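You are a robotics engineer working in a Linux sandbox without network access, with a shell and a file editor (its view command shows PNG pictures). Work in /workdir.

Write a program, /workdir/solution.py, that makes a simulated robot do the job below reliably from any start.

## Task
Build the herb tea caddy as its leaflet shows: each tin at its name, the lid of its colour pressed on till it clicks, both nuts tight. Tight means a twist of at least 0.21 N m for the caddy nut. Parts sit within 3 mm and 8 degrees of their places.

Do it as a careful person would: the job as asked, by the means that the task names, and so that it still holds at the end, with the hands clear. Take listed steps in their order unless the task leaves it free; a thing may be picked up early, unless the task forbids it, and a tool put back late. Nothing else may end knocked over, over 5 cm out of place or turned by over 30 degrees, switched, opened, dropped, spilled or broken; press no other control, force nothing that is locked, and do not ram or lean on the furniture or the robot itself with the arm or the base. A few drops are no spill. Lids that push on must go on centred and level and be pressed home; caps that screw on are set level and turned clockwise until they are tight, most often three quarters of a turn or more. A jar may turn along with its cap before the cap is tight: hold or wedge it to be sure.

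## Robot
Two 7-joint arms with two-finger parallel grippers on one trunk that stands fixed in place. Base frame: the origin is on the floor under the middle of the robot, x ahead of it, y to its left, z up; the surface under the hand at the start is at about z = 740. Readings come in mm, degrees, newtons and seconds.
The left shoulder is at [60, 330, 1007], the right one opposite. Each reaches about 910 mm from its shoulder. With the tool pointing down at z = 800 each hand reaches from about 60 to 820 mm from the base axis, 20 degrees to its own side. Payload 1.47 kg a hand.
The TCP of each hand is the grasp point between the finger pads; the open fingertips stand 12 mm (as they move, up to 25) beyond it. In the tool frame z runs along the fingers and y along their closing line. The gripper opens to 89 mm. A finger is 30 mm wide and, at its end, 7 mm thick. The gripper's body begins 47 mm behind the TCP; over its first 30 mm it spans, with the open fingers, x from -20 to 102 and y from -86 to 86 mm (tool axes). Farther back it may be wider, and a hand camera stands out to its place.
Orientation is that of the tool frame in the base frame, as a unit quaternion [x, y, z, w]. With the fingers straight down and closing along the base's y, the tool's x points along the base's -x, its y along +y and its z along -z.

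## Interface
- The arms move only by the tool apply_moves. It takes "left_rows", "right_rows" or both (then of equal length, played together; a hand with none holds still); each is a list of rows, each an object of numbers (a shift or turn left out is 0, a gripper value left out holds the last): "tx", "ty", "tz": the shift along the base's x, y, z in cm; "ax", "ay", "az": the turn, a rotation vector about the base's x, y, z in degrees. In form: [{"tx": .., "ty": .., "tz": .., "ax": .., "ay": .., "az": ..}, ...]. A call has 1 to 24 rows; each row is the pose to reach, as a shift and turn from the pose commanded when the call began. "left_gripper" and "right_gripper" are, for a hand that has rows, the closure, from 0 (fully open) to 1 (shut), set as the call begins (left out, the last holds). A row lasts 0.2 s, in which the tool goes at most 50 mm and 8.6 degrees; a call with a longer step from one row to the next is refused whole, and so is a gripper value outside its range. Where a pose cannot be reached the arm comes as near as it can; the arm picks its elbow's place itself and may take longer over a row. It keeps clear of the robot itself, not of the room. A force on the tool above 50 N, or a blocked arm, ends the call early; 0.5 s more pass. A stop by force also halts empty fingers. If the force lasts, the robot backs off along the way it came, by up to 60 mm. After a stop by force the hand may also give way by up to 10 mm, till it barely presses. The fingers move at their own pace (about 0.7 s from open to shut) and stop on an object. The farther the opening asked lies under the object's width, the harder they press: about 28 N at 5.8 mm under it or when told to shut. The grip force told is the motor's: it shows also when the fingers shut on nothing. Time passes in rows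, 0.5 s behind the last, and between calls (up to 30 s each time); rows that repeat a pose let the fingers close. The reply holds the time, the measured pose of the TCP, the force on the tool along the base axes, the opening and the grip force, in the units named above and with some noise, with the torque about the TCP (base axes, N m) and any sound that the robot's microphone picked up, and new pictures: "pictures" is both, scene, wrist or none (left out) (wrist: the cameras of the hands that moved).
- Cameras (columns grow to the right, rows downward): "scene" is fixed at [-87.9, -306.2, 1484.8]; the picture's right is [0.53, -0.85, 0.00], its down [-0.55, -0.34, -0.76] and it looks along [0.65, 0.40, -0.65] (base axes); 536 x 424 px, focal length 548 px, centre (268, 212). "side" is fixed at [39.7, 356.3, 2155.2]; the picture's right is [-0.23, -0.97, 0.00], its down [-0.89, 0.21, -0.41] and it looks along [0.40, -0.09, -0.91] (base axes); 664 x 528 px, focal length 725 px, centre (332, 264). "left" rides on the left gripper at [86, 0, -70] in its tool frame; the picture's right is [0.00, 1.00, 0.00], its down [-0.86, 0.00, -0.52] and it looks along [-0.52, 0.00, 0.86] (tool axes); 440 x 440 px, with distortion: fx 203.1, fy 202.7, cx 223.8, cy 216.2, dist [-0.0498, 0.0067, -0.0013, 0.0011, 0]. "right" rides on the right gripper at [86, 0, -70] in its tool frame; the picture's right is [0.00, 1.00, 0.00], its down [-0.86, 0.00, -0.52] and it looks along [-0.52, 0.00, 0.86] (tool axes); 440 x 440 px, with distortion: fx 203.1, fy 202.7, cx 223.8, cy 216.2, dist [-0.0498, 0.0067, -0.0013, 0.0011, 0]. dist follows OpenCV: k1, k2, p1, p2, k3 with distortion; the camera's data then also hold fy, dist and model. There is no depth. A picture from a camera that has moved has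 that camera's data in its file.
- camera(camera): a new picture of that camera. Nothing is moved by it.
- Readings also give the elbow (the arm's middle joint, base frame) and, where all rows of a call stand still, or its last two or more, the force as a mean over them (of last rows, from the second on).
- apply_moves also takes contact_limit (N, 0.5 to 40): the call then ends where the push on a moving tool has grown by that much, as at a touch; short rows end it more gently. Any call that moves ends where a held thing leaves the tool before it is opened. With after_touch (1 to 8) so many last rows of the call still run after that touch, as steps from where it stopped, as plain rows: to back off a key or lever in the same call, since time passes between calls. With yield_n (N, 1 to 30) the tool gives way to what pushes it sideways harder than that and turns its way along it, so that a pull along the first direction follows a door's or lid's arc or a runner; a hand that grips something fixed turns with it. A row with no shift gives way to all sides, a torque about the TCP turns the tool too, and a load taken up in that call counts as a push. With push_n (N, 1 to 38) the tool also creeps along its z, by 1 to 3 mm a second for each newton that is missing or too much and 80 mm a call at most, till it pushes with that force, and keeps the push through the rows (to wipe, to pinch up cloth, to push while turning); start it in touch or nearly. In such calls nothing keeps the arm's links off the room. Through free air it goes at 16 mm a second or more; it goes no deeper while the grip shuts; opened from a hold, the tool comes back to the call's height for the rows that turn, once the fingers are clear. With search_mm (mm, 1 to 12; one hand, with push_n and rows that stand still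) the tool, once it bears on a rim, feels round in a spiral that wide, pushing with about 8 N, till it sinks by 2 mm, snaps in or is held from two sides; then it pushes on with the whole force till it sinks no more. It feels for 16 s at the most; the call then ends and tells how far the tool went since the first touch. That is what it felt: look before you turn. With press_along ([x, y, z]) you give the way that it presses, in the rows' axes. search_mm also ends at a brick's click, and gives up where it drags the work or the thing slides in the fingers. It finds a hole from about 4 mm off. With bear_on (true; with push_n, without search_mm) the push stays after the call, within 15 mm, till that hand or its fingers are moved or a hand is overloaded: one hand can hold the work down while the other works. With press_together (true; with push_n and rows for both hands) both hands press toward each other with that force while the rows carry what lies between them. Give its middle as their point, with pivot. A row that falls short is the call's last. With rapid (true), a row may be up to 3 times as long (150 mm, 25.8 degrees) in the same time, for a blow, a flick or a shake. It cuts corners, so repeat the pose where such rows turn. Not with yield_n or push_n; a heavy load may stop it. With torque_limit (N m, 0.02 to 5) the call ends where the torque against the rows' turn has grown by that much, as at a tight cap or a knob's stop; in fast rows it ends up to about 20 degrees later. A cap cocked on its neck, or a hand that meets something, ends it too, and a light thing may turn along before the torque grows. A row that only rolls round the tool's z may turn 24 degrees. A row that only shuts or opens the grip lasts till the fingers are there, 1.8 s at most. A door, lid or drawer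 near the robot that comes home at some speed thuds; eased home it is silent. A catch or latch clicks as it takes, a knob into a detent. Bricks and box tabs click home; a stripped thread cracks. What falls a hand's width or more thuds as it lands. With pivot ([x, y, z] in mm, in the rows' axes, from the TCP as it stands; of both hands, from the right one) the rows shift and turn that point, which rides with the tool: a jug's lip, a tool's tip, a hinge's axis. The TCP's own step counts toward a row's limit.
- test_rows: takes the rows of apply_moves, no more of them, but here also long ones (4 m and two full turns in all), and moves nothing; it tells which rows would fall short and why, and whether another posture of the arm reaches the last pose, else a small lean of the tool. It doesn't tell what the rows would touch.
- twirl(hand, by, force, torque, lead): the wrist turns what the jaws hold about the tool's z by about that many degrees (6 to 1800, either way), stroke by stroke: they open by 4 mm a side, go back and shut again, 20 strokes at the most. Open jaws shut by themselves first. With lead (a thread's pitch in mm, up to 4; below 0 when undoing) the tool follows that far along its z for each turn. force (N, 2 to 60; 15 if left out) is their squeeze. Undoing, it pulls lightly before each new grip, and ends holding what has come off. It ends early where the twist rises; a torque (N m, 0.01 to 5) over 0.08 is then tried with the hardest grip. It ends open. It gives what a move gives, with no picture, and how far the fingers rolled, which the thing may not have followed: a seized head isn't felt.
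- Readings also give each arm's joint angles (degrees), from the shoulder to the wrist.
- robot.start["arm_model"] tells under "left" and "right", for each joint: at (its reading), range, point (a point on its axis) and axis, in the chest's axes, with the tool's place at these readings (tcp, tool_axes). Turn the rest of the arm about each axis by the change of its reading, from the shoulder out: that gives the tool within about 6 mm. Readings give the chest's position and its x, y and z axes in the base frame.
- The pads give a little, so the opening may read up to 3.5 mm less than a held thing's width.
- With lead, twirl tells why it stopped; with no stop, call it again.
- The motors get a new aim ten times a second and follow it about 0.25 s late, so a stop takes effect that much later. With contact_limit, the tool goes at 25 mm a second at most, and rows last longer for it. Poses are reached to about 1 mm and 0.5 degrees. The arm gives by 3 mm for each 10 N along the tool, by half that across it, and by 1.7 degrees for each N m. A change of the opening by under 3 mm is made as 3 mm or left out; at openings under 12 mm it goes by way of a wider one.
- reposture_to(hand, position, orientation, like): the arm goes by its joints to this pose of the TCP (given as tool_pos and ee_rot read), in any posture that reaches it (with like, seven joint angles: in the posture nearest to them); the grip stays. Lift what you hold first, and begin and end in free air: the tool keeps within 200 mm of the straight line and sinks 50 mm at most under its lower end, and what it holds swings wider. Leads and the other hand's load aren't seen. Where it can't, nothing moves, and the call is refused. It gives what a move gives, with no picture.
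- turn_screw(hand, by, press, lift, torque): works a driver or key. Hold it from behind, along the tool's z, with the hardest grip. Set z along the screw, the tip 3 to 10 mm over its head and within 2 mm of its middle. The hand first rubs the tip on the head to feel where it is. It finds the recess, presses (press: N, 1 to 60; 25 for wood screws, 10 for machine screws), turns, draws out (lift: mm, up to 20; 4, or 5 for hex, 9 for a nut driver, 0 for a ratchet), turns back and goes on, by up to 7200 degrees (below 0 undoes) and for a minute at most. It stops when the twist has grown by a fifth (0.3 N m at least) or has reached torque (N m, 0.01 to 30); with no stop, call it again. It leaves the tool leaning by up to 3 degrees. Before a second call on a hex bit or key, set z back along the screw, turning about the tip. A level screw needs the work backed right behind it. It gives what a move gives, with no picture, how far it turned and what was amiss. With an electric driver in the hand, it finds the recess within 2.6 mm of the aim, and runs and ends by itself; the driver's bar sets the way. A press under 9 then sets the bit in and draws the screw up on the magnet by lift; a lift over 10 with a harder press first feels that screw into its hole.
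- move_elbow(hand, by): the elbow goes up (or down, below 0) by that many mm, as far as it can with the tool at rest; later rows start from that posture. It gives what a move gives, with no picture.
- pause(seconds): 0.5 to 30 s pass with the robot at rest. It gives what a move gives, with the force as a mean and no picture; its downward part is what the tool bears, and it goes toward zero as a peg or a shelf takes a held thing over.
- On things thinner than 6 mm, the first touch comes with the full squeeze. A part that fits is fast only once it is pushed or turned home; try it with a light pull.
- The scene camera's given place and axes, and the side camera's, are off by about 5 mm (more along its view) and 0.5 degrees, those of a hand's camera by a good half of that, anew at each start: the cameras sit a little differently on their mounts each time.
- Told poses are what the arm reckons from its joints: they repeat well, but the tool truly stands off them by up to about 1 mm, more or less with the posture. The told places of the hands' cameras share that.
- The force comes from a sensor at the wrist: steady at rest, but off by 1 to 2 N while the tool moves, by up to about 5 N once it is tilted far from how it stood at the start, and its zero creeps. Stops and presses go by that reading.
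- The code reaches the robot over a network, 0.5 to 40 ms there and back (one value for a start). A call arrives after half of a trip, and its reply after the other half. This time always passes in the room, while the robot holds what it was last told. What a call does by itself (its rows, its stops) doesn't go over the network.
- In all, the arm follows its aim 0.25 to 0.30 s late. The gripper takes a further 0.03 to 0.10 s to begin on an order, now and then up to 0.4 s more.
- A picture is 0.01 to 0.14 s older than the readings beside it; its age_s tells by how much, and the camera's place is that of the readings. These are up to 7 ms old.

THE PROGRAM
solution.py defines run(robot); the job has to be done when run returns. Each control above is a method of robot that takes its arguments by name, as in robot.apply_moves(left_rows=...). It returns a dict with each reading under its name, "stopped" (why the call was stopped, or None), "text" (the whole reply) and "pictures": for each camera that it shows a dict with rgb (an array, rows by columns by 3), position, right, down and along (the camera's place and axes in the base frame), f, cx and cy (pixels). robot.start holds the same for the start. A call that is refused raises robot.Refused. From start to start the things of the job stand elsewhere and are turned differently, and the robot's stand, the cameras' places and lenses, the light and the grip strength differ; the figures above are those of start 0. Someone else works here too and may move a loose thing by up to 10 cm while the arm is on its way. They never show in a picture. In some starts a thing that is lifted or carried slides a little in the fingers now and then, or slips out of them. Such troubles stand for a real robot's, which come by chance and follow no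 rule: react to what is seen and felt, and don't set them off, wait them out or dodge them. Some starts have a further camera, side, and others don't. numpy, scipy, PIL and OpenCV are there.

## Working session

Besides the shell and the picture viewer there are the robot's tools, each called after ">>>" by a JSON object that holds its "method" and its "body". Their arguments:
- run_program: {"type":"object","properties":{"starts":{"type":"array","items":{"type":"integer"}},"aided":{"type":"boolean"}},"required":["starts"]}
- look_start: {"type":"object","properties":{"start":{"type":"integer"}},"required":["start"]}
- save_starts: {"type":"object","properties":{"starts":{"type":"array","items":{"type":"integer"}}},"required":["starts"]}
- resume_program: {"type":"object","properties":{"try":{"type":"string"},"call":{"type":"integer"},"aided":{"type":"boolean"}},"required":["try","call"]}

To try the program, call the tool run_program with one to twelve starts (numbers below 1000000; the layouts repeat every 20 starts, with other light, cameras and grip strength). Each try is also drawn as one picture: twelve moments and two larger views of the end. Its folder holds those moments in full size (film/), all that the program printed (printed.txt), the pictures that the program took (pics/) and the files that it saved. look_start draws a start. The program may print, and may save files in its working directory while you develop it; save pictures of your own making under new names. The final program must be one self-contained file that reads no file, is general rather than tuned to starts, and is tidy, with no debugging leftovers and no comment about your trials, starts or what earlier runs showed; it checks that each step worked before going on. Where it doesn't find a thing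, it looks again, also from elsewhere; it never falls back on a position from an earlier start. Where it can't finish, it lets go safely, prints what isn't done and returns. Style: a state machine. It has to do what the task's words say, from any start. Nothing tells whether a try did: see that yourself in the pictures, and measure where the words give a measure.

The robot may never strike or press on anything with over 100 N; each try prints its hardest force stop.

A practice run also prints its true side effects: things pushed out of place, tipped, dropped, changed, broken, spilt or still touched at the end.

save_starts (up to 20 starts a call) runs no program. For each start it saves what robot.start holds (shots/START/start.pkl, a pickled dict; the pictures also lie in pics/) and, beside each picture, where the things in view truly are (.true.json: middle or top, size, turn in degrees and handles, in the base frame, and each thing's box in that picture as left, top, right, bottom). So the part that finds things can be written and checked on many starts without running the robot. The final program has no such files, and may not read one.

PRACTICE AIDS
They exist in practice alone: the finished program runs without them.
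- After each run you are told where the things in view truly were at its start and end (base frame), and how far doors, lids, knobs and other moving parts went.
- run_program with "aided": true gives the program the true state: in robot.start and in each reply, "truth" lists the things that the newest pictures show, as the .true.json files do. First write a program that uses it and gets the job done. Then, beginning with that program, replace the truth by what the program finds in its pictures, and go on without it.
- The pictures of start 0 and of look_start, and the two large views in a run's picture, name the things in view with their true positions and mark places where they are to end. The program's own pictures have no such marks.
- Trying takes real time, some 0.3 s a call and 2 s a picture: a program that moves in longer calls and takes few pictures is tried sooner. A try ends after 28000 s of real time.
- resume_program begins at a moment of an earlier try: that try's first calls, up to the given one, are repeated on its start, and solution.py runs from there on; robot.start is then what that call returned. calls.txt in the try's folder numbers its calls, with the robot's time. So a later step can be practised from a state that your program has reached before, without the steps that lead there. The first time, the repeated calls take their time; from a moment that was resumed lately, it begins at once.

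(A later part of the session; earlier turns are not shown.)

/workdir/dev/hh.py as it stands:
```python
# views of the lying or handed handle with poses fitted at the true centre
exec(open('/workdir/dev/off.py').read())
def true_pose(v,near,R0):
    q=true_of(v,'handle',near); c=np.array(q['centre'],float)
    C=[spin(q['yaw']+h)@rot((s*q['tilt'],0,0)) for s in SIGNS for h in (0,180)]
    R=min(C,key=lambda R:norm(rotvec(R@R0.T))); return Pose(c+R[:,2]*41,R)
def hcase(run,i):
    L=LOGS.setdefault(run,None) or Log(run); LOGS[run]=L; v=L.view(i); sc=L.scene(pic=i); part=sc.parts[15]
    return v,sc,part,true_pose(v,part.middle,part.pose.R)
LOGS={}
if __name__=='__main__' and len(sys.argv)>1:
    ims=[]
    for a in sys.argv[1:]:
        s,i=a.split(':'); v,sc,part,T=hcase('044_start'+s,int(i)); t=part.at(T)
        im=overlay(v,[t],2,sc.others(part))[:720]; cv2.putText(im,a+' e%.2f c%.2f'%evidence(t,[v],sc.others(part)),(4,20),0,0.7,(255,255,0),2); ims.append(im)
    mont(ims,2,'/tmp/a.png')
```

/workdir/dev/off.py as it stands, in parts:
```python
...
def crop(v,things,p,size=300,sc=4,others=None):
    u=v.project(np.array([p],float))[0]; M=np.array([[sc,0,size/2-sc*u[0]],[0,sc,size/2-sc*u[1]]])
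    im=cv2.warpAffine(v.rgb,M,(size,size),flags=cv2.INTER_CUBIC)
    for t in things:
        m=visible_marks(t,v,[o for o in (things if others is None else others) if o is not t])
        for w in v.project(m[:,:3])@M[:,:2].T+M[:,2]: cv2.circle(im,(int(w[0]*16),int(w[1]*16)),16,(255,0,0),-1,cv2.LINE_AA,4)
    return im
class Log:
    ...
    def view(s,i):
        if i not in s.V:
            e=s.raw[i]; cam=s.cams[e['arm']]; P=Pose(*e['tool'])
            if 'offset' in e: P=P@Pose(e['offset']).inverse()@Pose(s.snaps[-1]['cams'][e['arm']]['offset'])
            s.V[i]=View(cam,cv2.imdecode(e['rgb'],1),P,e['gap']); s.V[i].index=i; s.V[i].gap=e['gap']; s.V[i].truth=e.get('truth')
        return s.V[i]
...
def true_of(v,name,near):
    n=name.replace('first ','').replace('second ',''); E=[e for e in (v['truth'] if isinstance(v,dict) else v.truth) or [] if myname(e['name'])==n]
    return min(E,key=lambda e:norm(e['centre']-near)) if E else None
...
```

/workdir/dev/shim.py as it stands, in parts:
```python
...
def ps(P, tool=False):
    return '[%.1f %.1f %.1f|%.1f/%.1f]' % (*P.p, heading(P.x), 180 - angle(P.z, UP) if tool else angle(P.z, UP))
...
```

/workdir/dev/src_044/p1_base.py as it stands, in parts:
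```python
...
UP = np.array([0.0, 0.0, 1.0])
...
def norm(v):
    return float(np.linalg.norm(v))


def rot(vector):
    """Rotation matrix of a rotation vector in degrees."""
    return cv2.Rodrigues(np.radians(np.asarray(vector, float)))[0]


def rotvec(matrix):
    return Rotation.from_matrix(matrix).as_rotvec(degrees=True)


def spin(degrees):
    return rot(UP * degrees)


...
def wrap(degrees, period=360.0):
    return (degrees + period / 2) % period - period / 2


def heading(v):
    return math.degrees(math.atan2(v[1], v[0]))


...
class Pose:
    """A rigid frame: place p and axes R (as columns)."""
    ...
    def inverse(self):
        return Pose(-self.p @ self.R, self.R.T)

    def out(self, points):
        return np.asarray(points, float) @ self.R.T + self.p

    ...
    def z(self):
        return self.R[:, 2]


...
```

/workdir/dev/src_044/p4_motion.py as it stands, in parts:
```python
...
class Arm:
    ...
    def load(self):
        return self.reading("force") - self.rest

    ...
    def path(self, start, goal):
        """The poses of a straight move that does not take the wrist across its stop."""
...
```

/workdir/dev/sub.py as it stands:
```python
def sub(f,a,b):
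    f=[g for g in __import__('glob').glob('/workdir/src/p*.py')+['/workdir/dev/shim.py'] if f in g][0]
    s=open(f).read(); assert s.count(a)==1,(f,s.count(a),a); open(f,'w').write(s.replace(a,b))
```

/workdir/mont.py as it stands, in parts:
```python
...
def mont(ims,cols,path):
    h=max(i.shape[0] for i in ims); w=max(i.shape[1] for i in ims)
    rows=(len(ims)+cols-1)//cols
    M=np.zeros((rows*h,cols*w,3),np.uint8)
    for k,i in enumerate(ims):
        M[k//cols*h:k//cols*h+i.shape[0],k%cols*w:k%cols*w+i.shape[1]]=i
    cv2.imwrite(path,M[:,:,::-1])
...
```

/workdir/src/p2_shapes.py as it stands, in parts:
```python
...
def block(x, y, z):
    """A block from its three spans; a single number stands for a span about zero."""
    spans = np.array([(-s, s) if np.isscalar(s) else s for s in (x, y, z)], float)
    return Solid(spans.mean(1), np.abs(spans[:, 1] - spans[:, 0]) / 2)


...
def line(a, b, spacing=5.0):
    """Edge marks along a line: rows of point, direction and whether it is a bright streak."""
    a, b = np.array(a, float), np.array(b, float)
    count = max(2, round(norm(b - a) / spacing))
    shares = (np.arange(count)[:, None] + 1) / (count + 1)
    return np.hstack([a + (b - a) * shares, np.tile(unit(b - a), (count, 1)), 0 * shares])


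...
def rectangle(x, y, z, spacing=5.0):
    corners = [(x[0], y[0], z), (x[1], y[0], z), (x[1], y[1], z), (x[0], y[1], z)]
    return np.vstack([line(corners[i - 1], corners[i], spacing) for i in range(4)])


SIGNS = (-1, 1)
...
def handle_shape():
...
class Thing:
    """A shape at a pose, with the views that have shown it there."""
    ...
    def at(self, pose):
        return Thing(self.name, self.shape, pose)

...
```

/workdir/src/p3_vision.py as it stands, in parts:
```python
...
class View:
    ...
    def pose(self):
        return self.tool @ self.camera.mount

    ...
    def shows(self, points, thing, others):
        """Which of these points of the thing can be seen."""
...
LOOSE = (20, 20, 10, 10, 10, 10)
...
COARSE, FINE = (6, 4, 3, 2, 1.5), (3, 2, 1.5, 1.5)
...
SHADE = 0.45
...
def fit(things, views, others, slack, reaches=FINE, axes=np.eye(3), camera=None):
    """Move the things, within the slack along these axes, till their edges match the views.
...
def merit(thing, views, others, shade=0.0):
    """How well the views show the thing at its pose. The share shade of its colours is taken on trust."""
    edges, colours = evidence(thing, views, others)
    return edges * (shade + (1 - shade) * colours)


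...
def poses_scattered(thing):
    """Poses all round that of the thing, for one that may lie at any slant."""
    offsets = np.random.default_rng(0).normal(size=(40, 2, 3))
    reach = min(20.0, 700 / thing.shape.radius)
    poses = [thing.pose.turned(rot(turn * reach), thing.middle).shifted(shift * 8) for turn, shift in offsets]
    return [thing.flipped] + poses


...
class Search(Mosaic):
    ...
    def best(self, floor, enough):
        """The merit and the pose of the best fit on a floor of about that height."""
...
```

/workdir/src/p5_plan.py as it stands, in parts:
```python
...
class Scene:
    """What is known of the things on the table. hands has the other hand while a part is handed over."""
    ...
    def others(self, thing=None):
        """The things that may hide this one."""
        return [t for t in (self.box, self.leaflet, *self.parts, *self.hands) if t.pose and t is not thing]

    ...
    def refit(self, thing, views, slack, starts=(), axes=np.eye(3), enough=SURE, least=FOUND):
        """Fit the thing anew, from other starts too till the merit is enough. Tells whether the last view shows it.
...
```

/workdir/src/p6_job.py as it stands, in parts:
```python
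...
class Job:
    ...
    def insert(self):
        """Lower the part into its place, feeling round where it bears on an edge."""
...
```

View /tmp/a.png

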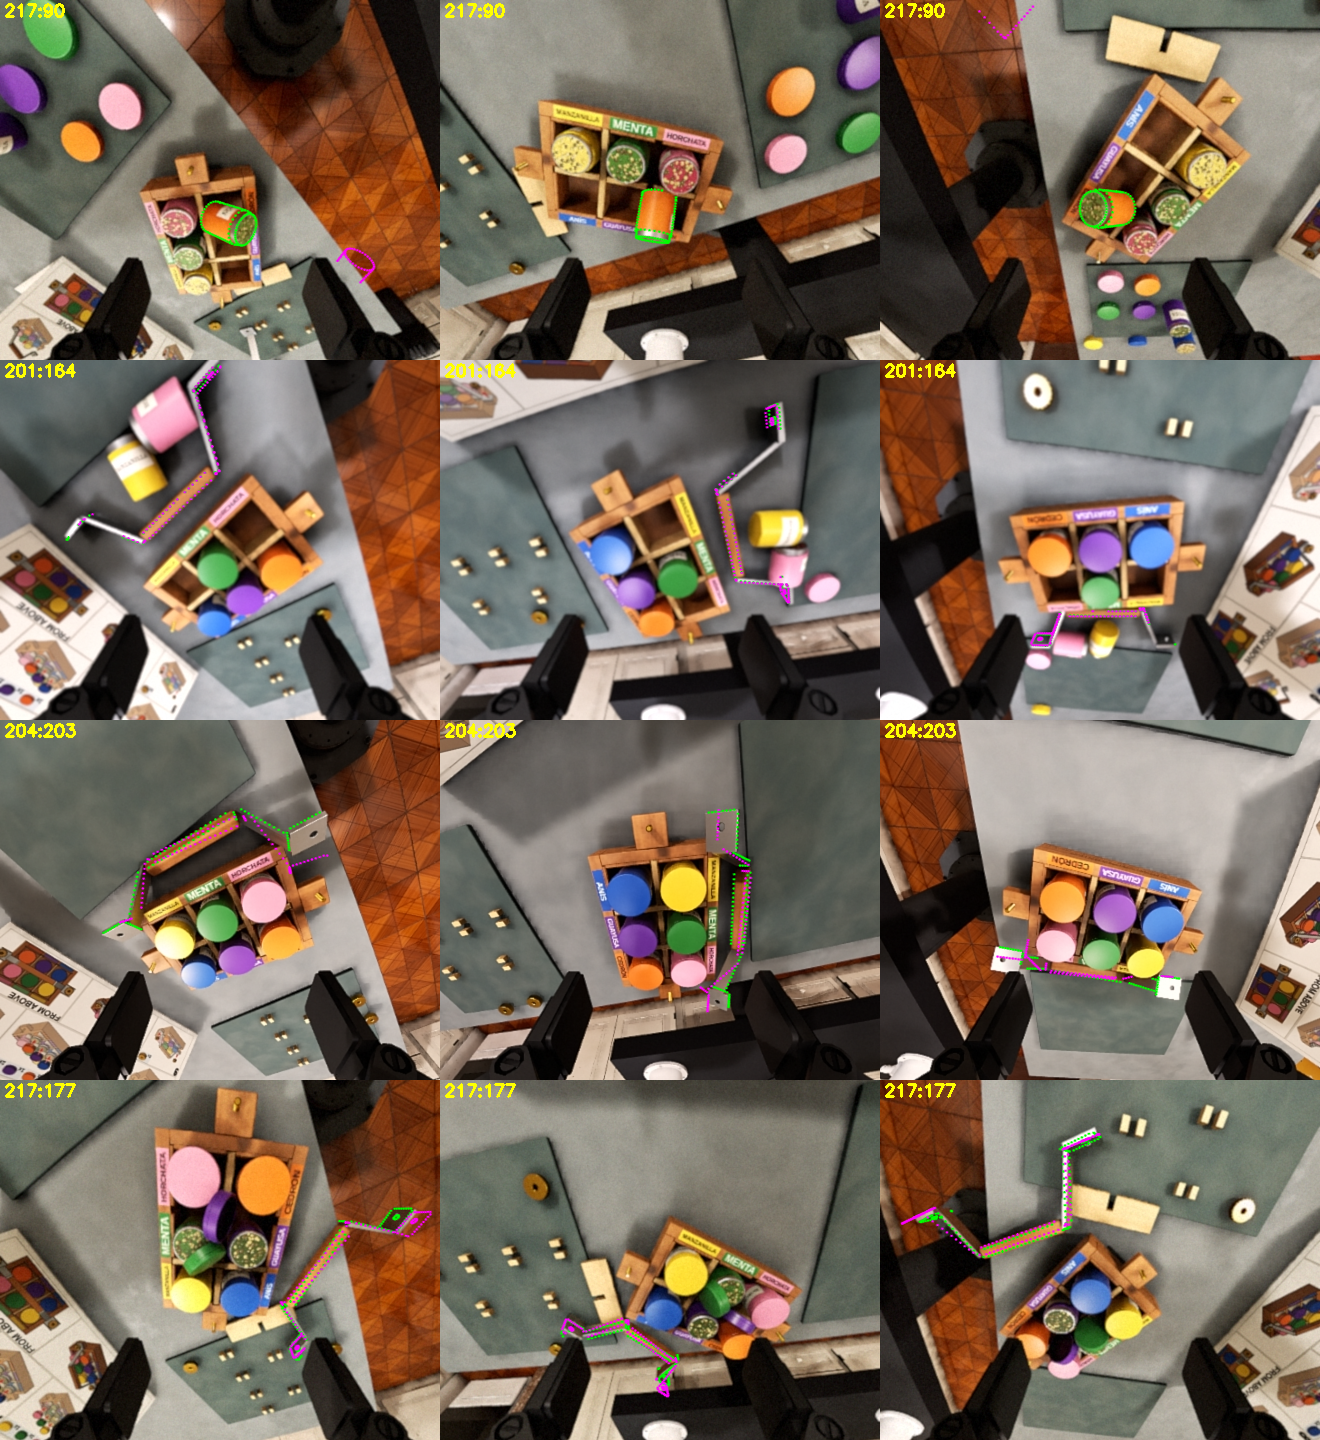

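```bash
cd /workdir && sed -i 's/sc=L.scene(pic=i); part=sc.parts\[15\]/sc=L.scene(pic=min(e["pics"] for e in L.snaps if e["pics"]>=i)); part=sc.parts[15]/' dev/hh.py && python dev/hh.py 201:169 201:170 200:191 200:192
```

```text
(no output)
```

View /tmp/a.png

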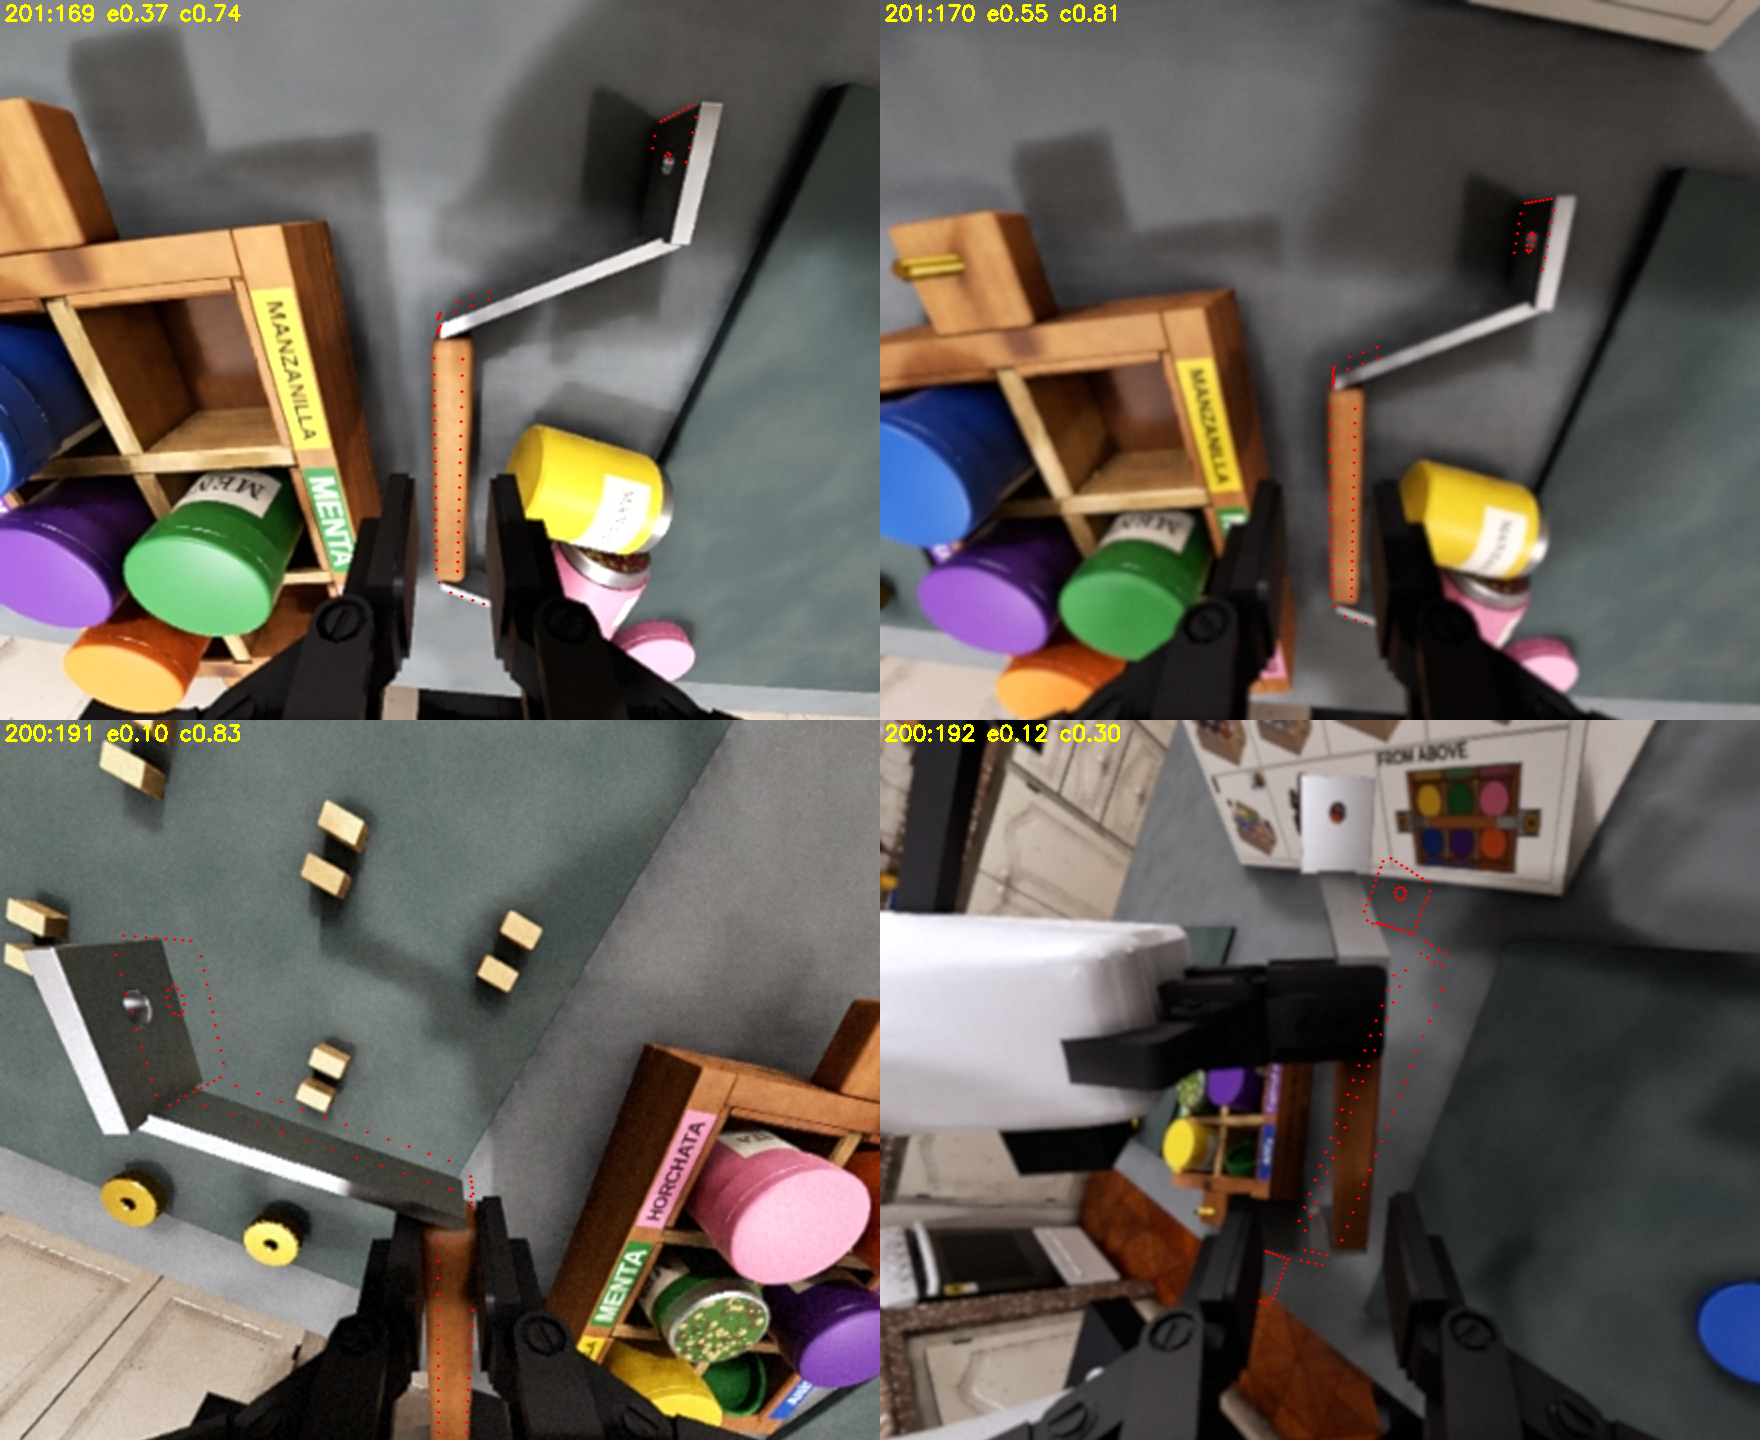

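```bash
cd /workdir && cat > /tmp/a.py <<'EOF'
import sys; sys.argv=sys.argv[:1]
exec(open('/workdir/dev/hh.py').read())
def shape2():
    sh=handle_shape(); M=[]
    for s in SIGNS:
        M+=[rectangle((s*100,s*136),(-16,16),-82,4)]
        for t in SIGNS:
            M+=[line((s*96,t*8.6,-76),(s*67.2,t*8.6,-3),7), line((s*136,t*16,-82),(s*136,t*16,-76),3), line((s*100,t*16,-82),(s*100,t*16,-76),3)]
    sh.marks=np.vstack([sh.marks]+M); return sh
ims=[]; sh=shape2()
for a in ('200:191','201:169','216:194','203:183'):
    s,i=a.split(':'); v,sc,part,T=hcase('044_start'+s,int(i)); t=Thing('h',sh,T); best=(0,None)
    for p in [T,part.pose]+poses_scattered(t)[1:]+poses_scattered(t.at(part.pose))[1:]:
        q=t.at(p); fit([q],[v],[],LOOSE,COARSE); best=max(best,(merit(q,[v],[]),q.pose),key=first_item)
    t.pose=best[1]; print(a,best[0],ps(t.pose),ps(T))
    ims.append(crop(v,[t],t.pose.out([100*s_,0,-50]) if (s_:=max(SIGNS,key=lambda k:v.shows(t.pose.out([[118*k,0,-76]]),t,[])[0]*2-norm(t.pose.out([118*k,0,-76])-v.pose.p)/1000)) else 0,700,3.6 if i!='191' else 2.8,[]))
mont(ims,2,'/tmp/a.png')
EOF
python /tmp/a.py
```

```text
200:191 0.29284033086195566 [495.6 374.0 844.2|-152/83] [503.2 364.8 827.3|-152/91]
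201:169 0.52751060033961 [576.3 135.3 749.9|-170/96] [577.6 136.3 749.4|-171/95]
216:194 0.52809457691256 [555.7 -3.1 876.8|-2/44] [562.0 -4.5 877.5|-2/44]
203:183 0.10576826766725807 [621.2 306.9 821.2|-18/97] [591.7 307.6 839.4|-16/88]
```

View /tmp/a.png

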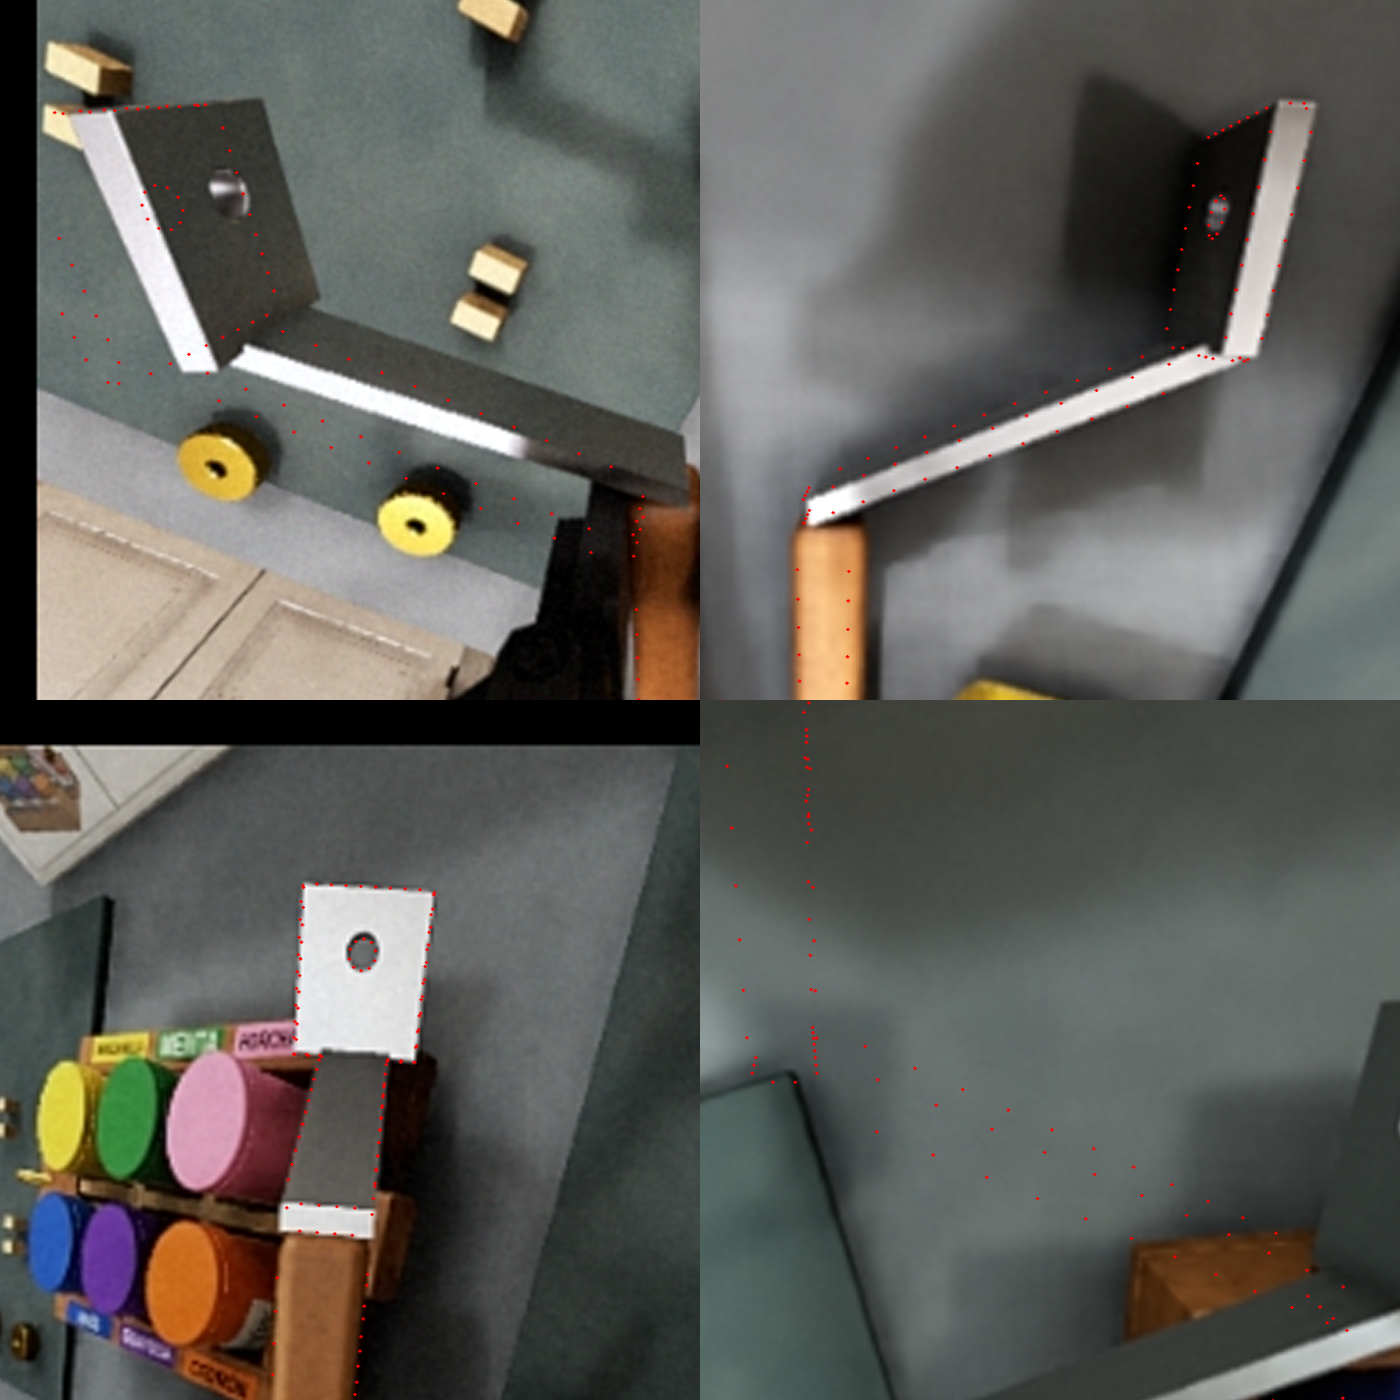

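```bash
cd /workdir && cat > /tmp/a.py <<'EOF'
import sys; sys.argv=sys.argv[:1]
exec(open('/workdir/dev/hh.py').read())
for run in sorted(glob.glob('runs/04[1-4]*/log.pkl'))+sorted(glob.glob('runs/03[6-9]*/log.pkl')):
    L=Log(run.split('/')[1])
    for i,e in L.raw.items():
        if e['state'] and e['state'][0]=='hold_out' and e['held'] and e['truth'] and e['held'][0] in('handle','long divider','first cross divider','second cross divider'):
            n=e['held'][0]; T=Pose(*e['tool']); H=Pose(*e['held'][1:]); P=T@H; q=true_of(e,n,P.p)
            if not q: continue
            C=[spin(q['yaw']+h)@rot((s*q['tilt'],0,0)) for s in SIGNS for h in (0,180)]
            R=min(C,key=lambda R:norm(rotvec(R@P.R.T))); h=41 if n=='handle' else 18.25; d=7 if n=='handle' else 18.25
            G=T.inverse()@Pose(np.array(q['centre'])+R[:,2]*(h-d),R)
            print(run.split('/')[1],i,n[:8],'gap %.1f'%e['gap'],'thought roll %.0f'%math.degrees(math.asin(H.z[2])),'true roll %.0f'%math.degrees(math.asin(G.z[2])),'mid',H.out([0,0,-d]),G.p)
EOF
python /tmp/a.py
```

```text
043_start149 33 second c gap 36.7 thought roll 4 true roll 1 mid [47.3  0.  20.4] [47.2 -0.4 21.6]
044_start200 27 first cr gap 36.7 thought roll 1 true roll -2 mid [40.7  0.  20.7] [41.3 -0.  20.9]
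044_start200 44 second c gap 37.1 thought roll 10 true roll 7 mid [-33.8   0.   18.1] [-33.6   0.4  18.9]
044_start200 191 handle gap 16.0 thought roll 8 true roll 1 mid [-53.4   0.   16.1] [-53.4   1.5  17.7]
044_start200 194 handle gap 16.0 thought roll -6 true roll 11 mid [-53.2   1.2   4.3] [-43.3  -0.3  24.1]
044_start200 196 handle gap 16.0 thought roll -18 true roll 9 mid [-53.2   1.2  -3.5] [-44.8  -0.1  22.3]
044_start200 199 handle gap 16.0 thought roll -7 true roll -0 mid [-52.7   1.8   2.7] [-52.7   1.4  18. ]
044_start201 173 handle gap 16.0 thought roll 13 true roll 1 mid [-45.3   0.   15.9] [-43.2  -0.5  25.2]
044_start201 175 handle gap 16.0 thought roll 11 true roll 12 mid [-44.    0.7  13.1] [-33.2   1.6  31.7]
044_start201 177 handle gap 16.0 thought roll -3 true roll 1 mid [-43.6  -0.6   5.1] [-44.3  -0.8  24.9]
044_start201 181 handle gap 16.0 thought roll -3 true roll 7 mid [-44.4  -1.2   7.6] [-35.    0.2  28.4]
044_start203 49 second c gap 37.1 thought roll 5 true roll 4 mid [-27.1   0.   20.3] [-26.9   0.1  20.5]
044_start203 183 handle gap 16.0 thought roll -4 true roll -1 mid [-46.6   0.   16.1] [-44.9  -0.6  18.1]
044_start204 35 first cr gap 37.2 thought roll 4 true roll -1 mid [13.   0.  20.6] [13.9  0.1 20.9]
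044_start204 37 first cr gap 37.2 thought roll -9 true roll 1 mid [13.5  0.5 18.3] [13.8 -0.  20. ]
044_start204 39 first cr gap 37.2 thought roll -0 true roll 3 mid [13.1  0.8 20.4] [13.4  0.2 20.6]
044_start204 41 first cr gap 37.2 thought roll -1 true roll 3 mid [13.1  0.8 20.7] [13.4 -0.1 20. ]
044_start204 212 handle gap 23.7 thought roll 51 true roll 53 mid [54.  0. 15.] [55.7 -0.  15.1]
044_start215 28 first cr gap 37.1 thought roll 5 true roll 0 mid [-42.1   0.   20. ] [-38.5   0.4  19.3]
044_start215 238 handle gap 15.9 thought roll 12 true roll 1 mid [53.5  0.  16.3] [47.9  0.3 19.5]
044_start216 23 long div gap 37.1 thought roll 2 true roll 1 mid [55.3  0.  20.4] [55.6 -0.7 20.6]
044_start216 45 first cr gap 37.1 thought roll -2 true roll -2 mid [47.6  0.  20.1] [48.6  0.1 20.4]
044_start216 193 handle gap 16.0 thought roll 6 true roll 1 mid [46.5  0.  16.9] [41.6  0.6 17.3]
044_start217 194 handle gap 15.9 thought roll -8 true roll -1 mid [-46.1   0.   17.3] [-40.3   0.7  17.1]
037_start116 32 long div gap 36.3 thought roll -9 true roll 23 mid [45.3  0.  19. ] [50.9  0.1 17.4]
037_start130 206 handle gap 15.9 thought roll 0 true roll -0 mid [53.1  0.  11.8] [49.5 -1.  14.9]
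038_start130 31 second c gap 33.1 thought roll 35 true roll 34 mid [ 6.7  0.  11.2] [ 7.6 -1.  12.9]
```

```bash
cd /workdir && cat > /tmp/a.py <<'EOF'
import sys; part=sys.argv[1]; sys.argv=sys.argv[:1]
exec(open('/workdir/dev/hh.py').read())
ns={}
for f in sorted(glob.glob('/workdir/dev/src_044/p[12]_*.py')): exec(open(f).read(),ns)
old=ns['handle_shape'](); old.middle=-UP*41
R={}
for run in sorted(glob.glob('runs/04[0134]*/log.pkl'))[int(part)::2]:
    L=Log(run.split('/')[1])
    for k,e in enumerate(L.L):
        if e['kind']!='refit' or e['name']!='handle': continue
        V=[L.view(i) for i in e['views']]; st=L.raw[e['views'][-1]]['state'][0]; q=true_of(V[-1],'handle',e['before'][0])
        if not q or st in('hold_out',) or 20<q['tilt']<70: continue
        sc=Scene(); mats=list(sc.mats); named={t.name:t for t in (sc.box,sc.leaflet,*sc.parts)}
        for n,p,Rm in L.L[k+1]['things']: (mats.pop(0) if n=='mat' else named[n]).pose=Pose(p,Rm)
        h=named['handle']; out=[]
        for sh in (old,handle_shape()):
            h.shape=sh; h.pose=Pose(*e['before']); h.skinned=(None,)*3; ok=sc.refit(h,V,e['slack'],(),e['axes'])
            d=(h.pose.p-h.pose.z*41-q['centre'])@spin(q['yaw']); out+=[*d,h.tilt-q['tilt'],wrap(heading(h.pose.x)-q['yaw'],180),merit(h,V[-1:],sc.others(h),SHADE)*10]
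        R.setdefault((st,q['tilt']>45,len(V)>1),[]).append(out)
pickle.dump(R,open(f'/tmp/h{part}.pkl','wb'))
EOF
cat > /tmp/f.py <<'EOF'
import pickle,numpy as np
np.set_printoptions(suppress=True,precision=2,linewidth=170)
A,B=(pickle.load(open(f'/tmp/h{k}.pkl','rb')) for k in '01')
for k in sorted(set(A)|set(B)):
    x=np.array(A.get(k,[])+B.get(k,[])); r=np.sqrt((x**2).mean(0)); print(k,len(x),'old',r[:5],'m%.1f/%.1f'%(x[:,5].mean(),x[:,5].min()),'new',r[6:11],'m%.1f/%.1f'%(x[:,11].mean(),x[:,11].min()))
EOF
cat > /tmp/e.py <<'EOF'
import sys; sys.path.insert(0,'dev')
from sub import sub
sub('p2','block(66, 9, (-14, 0)), -76.0','block(66, 9, (-15.6, 0)), -76.0')
sub('p2','''        marks += [rectangle((s * 100, s * 136), (-16, 16), foot, 4),
''','''        marks += [rectangle((s * 100, s * 136), (-16, 16), foot, 4),
                  rectangle((s * 100, s * 136), (-16, 16), -82, 6),
''')
sub('p2','for z in (-1.5, -12.5)]','for z in (-1.5, -14.5)]')
sub('p2','''        marks += [line((s * 101, t * 8.6, foot), (s * 72.5, t * 8.6, -3), 7) for t in SIGNS]
''','''        marks += [line((s * (101 - inward), t * 8.6, foot), (s * (72.5 - inward), t * 8.6, -3), 7)
                  for t in SIGNS for inward in (0, 5.2)]
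''')
EOF
python /tmp/e.py; export OMP_NUM_THREADS=1 OPENBLAS_NUM_THREADS=1; (python /tmp/a.py 0 & python /tmp/a.py 1; wait); python /tmp/f.py
```

```text
('aim', False, False) 28 old [2.1  0.45 1.23 0.63 0.27] m5.3/2.6 new [2.09 0.45 1.23 0.62 0.27] m5.2/2.2
('locate', False, False) 29 old [0.73 0.53 0.45 0.17 0.34] m6.6/4.4 new [0.71 0.5  0.45 0.17 0.34] m6.4/4.9
('locate', False, True) 24 old [0.7  0.46 0.44 0.19 0.34] m6.3/4.1 new [0.75 0.5  0.51 0.25 0.34] m6.0/4.3
('locate', True, False) 17 old [103.22  80.81 186.33  23.37   9.27] m4.5/0.2 new [103.21  80.8  186.33  23.37   9.26] m4.1/0.1
('locate', True, True) 11 old [1.13 1.36 1.75 3.17 0.49] m4.9/2.6 new [0.47 0.54 0.5  1.47 0.24] m4.4/2.9
('pick', False, False) 29 old [0.83 0.58 0.5  0.21 0.33] m5.3/4.6 new [0.82 0.58 0.5  0.21 0.33] m5.0/4.4
('pick', False, True) 24 old [0.73 0.49 0.45 0.23 0.34] m5.3/3.8 new [0.77 0.49 0.55 0.23 0.33] m5.0/3.5
('pick', True, False) 9 old [2.88 1.47 4.25 3.21 1.44] m4.2/2.9 new [2.69 0.95 4.25 3.21 1.25] m4.2/2.7
('pick', True, True) 5 old [1.05 1.02 0.7  1.02 0.56] m4.4/2.5 new [0.58 0.52 0.49 0.75 0.26] m4.2/2.6
('set_down', False, False) 6 old [1.81 0.58 0.   0.   0.19] m6.6/5.2 new [1.81 0.56 0.   0.   0.19] m6.6/5.4
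('verify', False, False) 20 old [0.61 0.49 0.68 0.14 0.34] m6.5/5.1 new [0.59 0.51 0.7  0.18 0.35] m6.1/4.8
```

```bash
cd /workdir && wc -l src/*.py dev/shim.py && cat build.py && cat src/p1_base.py
```

```text
   122 src/p1_base.py
   301 src/p2_shapes.py
   439 src/p3_vision.py
   205 src/p4_motion.py
   560 src/p5_plan.py
   653 src/p6_job.py
   212 dev/shim.py
  2492 total
import os,sys,glob,re
src=''.join(open(f).read() for f in sorted(glob.glob('/workdir/src/p[0-9]_*.py')))
if len(sys.argv)>1 and sys.argv[1]=='final':
    open('/workdir/solution.py','w').write(src)
else:
    states=re.findall(r'\n    def (\w+)\(self\):',src[src.index('-- states\n'):])
    stop=sys.argv[1] if len(sys.argv)>1 else None
    open('/workdir/solution.py','w').write(src+f'\nSTOP_AFTER={stop!r}\nSTATES={states!r}\nORACLE={int(os.environ.get("ORACLE",0))}\nOVER={float(os.environ.get("OVER",0))}\nEXTRA={int(os.environ.get("EXTRA",0))}\nDROP={os.environ.get("DROP","")!r}\nONLY={os.environ.get("ONLY","")!r}\n'+open('/workdir/dev/shim.py').read())
compile(open('/workdir/solution.py').read(),'s','exec'); print(len(src.split('\n')),'lines')
import collections
import contextlib
import functools
import itertools
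import math
import operator
from dataclasses import dataclass

import cv2
import numpy as np
from scipy.spatial.transform import Rotation

UP = np.array([0.0, 0.0, 1.0])
LEVEL = np.array([1.0, 1.0, 0.0])
FULL_GAP = 88.8
TABLE = 740.0
first_item = operator.itemgetter(0)


def unit(v):
    v = np.asarray(v, float)
    return v / np.maximum(np.linalg.norm(v, axis=-1, keepdims=True), 1e-9)


def norm(v):
    return float(np.linalg.norm(v))


def rot(vector):
    """Rotation matrix of a rotation vector in degrees."""
    return cv2.Rodrigues(np.radians(np.asarray(vector, float)))[0]


def rotvec(matrix):
    return Rotation.from_matrix(matrix).as_rotvec(degrees=True)


def spin(degrees):
    return rot(UP * degrees)


def angle(a, b):
    return math.degrees(math.atan2(norm(cross(a, b)), np.dot(a, b)))


def wrap(degrees, period=360.0):
    return (degrees + period / 2) % period - period / 2


def heading(v):
    return math.degrees(math.atan2(v[1], v[0]))


def cross(a, b):
    return np.array([a[1] * b[2] - a[2] * b[1], a[2] * b[0] - a[0] * b[2], a[0] * b[1] - a[1] * b[0]])


def swing(a, b):
    """The shortest rotation that takes direction a to direction b."""
    axis = cross(a, b)
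    if norm(axis) < 1e-7:
        axis = cross(a, [1.0, 0.3, 0.1])
    return rot(axis / norm(axis) * angle(a, b))


class Pose:
    """A rigid frame: place p and axes R (as columns)."""

    def __init__(self, p=(0, 0, 0), R=None):
        self.p = np.array(p, float)
        self.R = np.eye(3) if R is None else np.array(R, float)

    def __matmul__(self, other):
        return Pose(self.p + self.R @ other.p, self.R @ other.R)

    def inverse(self):
        return Pose(-self.p @ self.R, self.R.T)

    def out(self, points):
        return np.asarray(points, float) @ self.R.T + self.p

    def into(self, points):
        return (np.asarray(points, float) - self.p) @ self.R

    def shifted(self, shift):
        return Pose(self.p + shift, self.R)

    def at_height(self, z):
        return Pose(self.p * LEVEL + UP * z, self.R)

    def turned(self, matrix, about=None):
        about = self.p if about is None else about
        return Pose(about + matrix @ (self.p - about), matrix @ self.R)

    def toward(self, other, share):
        return self.turned(rot(rotvec(other.R @ self.R.T) * share)).shifted((other.p - self.p) * share)

    def apart(self, other):
        """The distance to the other pose, with each degree of turn counted as a millimetre."""
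        return norm(self.p - other.p) + norm(rotvec(self.R @ other.R.T))

    @property
    def x(self):
        return self.R[:, 0]

    @property
    def y(self):
        return self.R[:, 1]

    @property
    def z(self):
        return self.R[:, 2]


def downward(yaw):
    """Tool axes with the fingers down and the camera looking toward the heading yaw."""
    return spin(yaw) @ np.diag([-1.0, 1.0, -1.0])


def tip_length(gap):
    """How far the fingertips stand beyond the TCP at this opening."""
    return math.sqrt(55.0 ** 2 - (35.5 - (FULL_GAP - gap) / 2) ** 2) - 30.0
```

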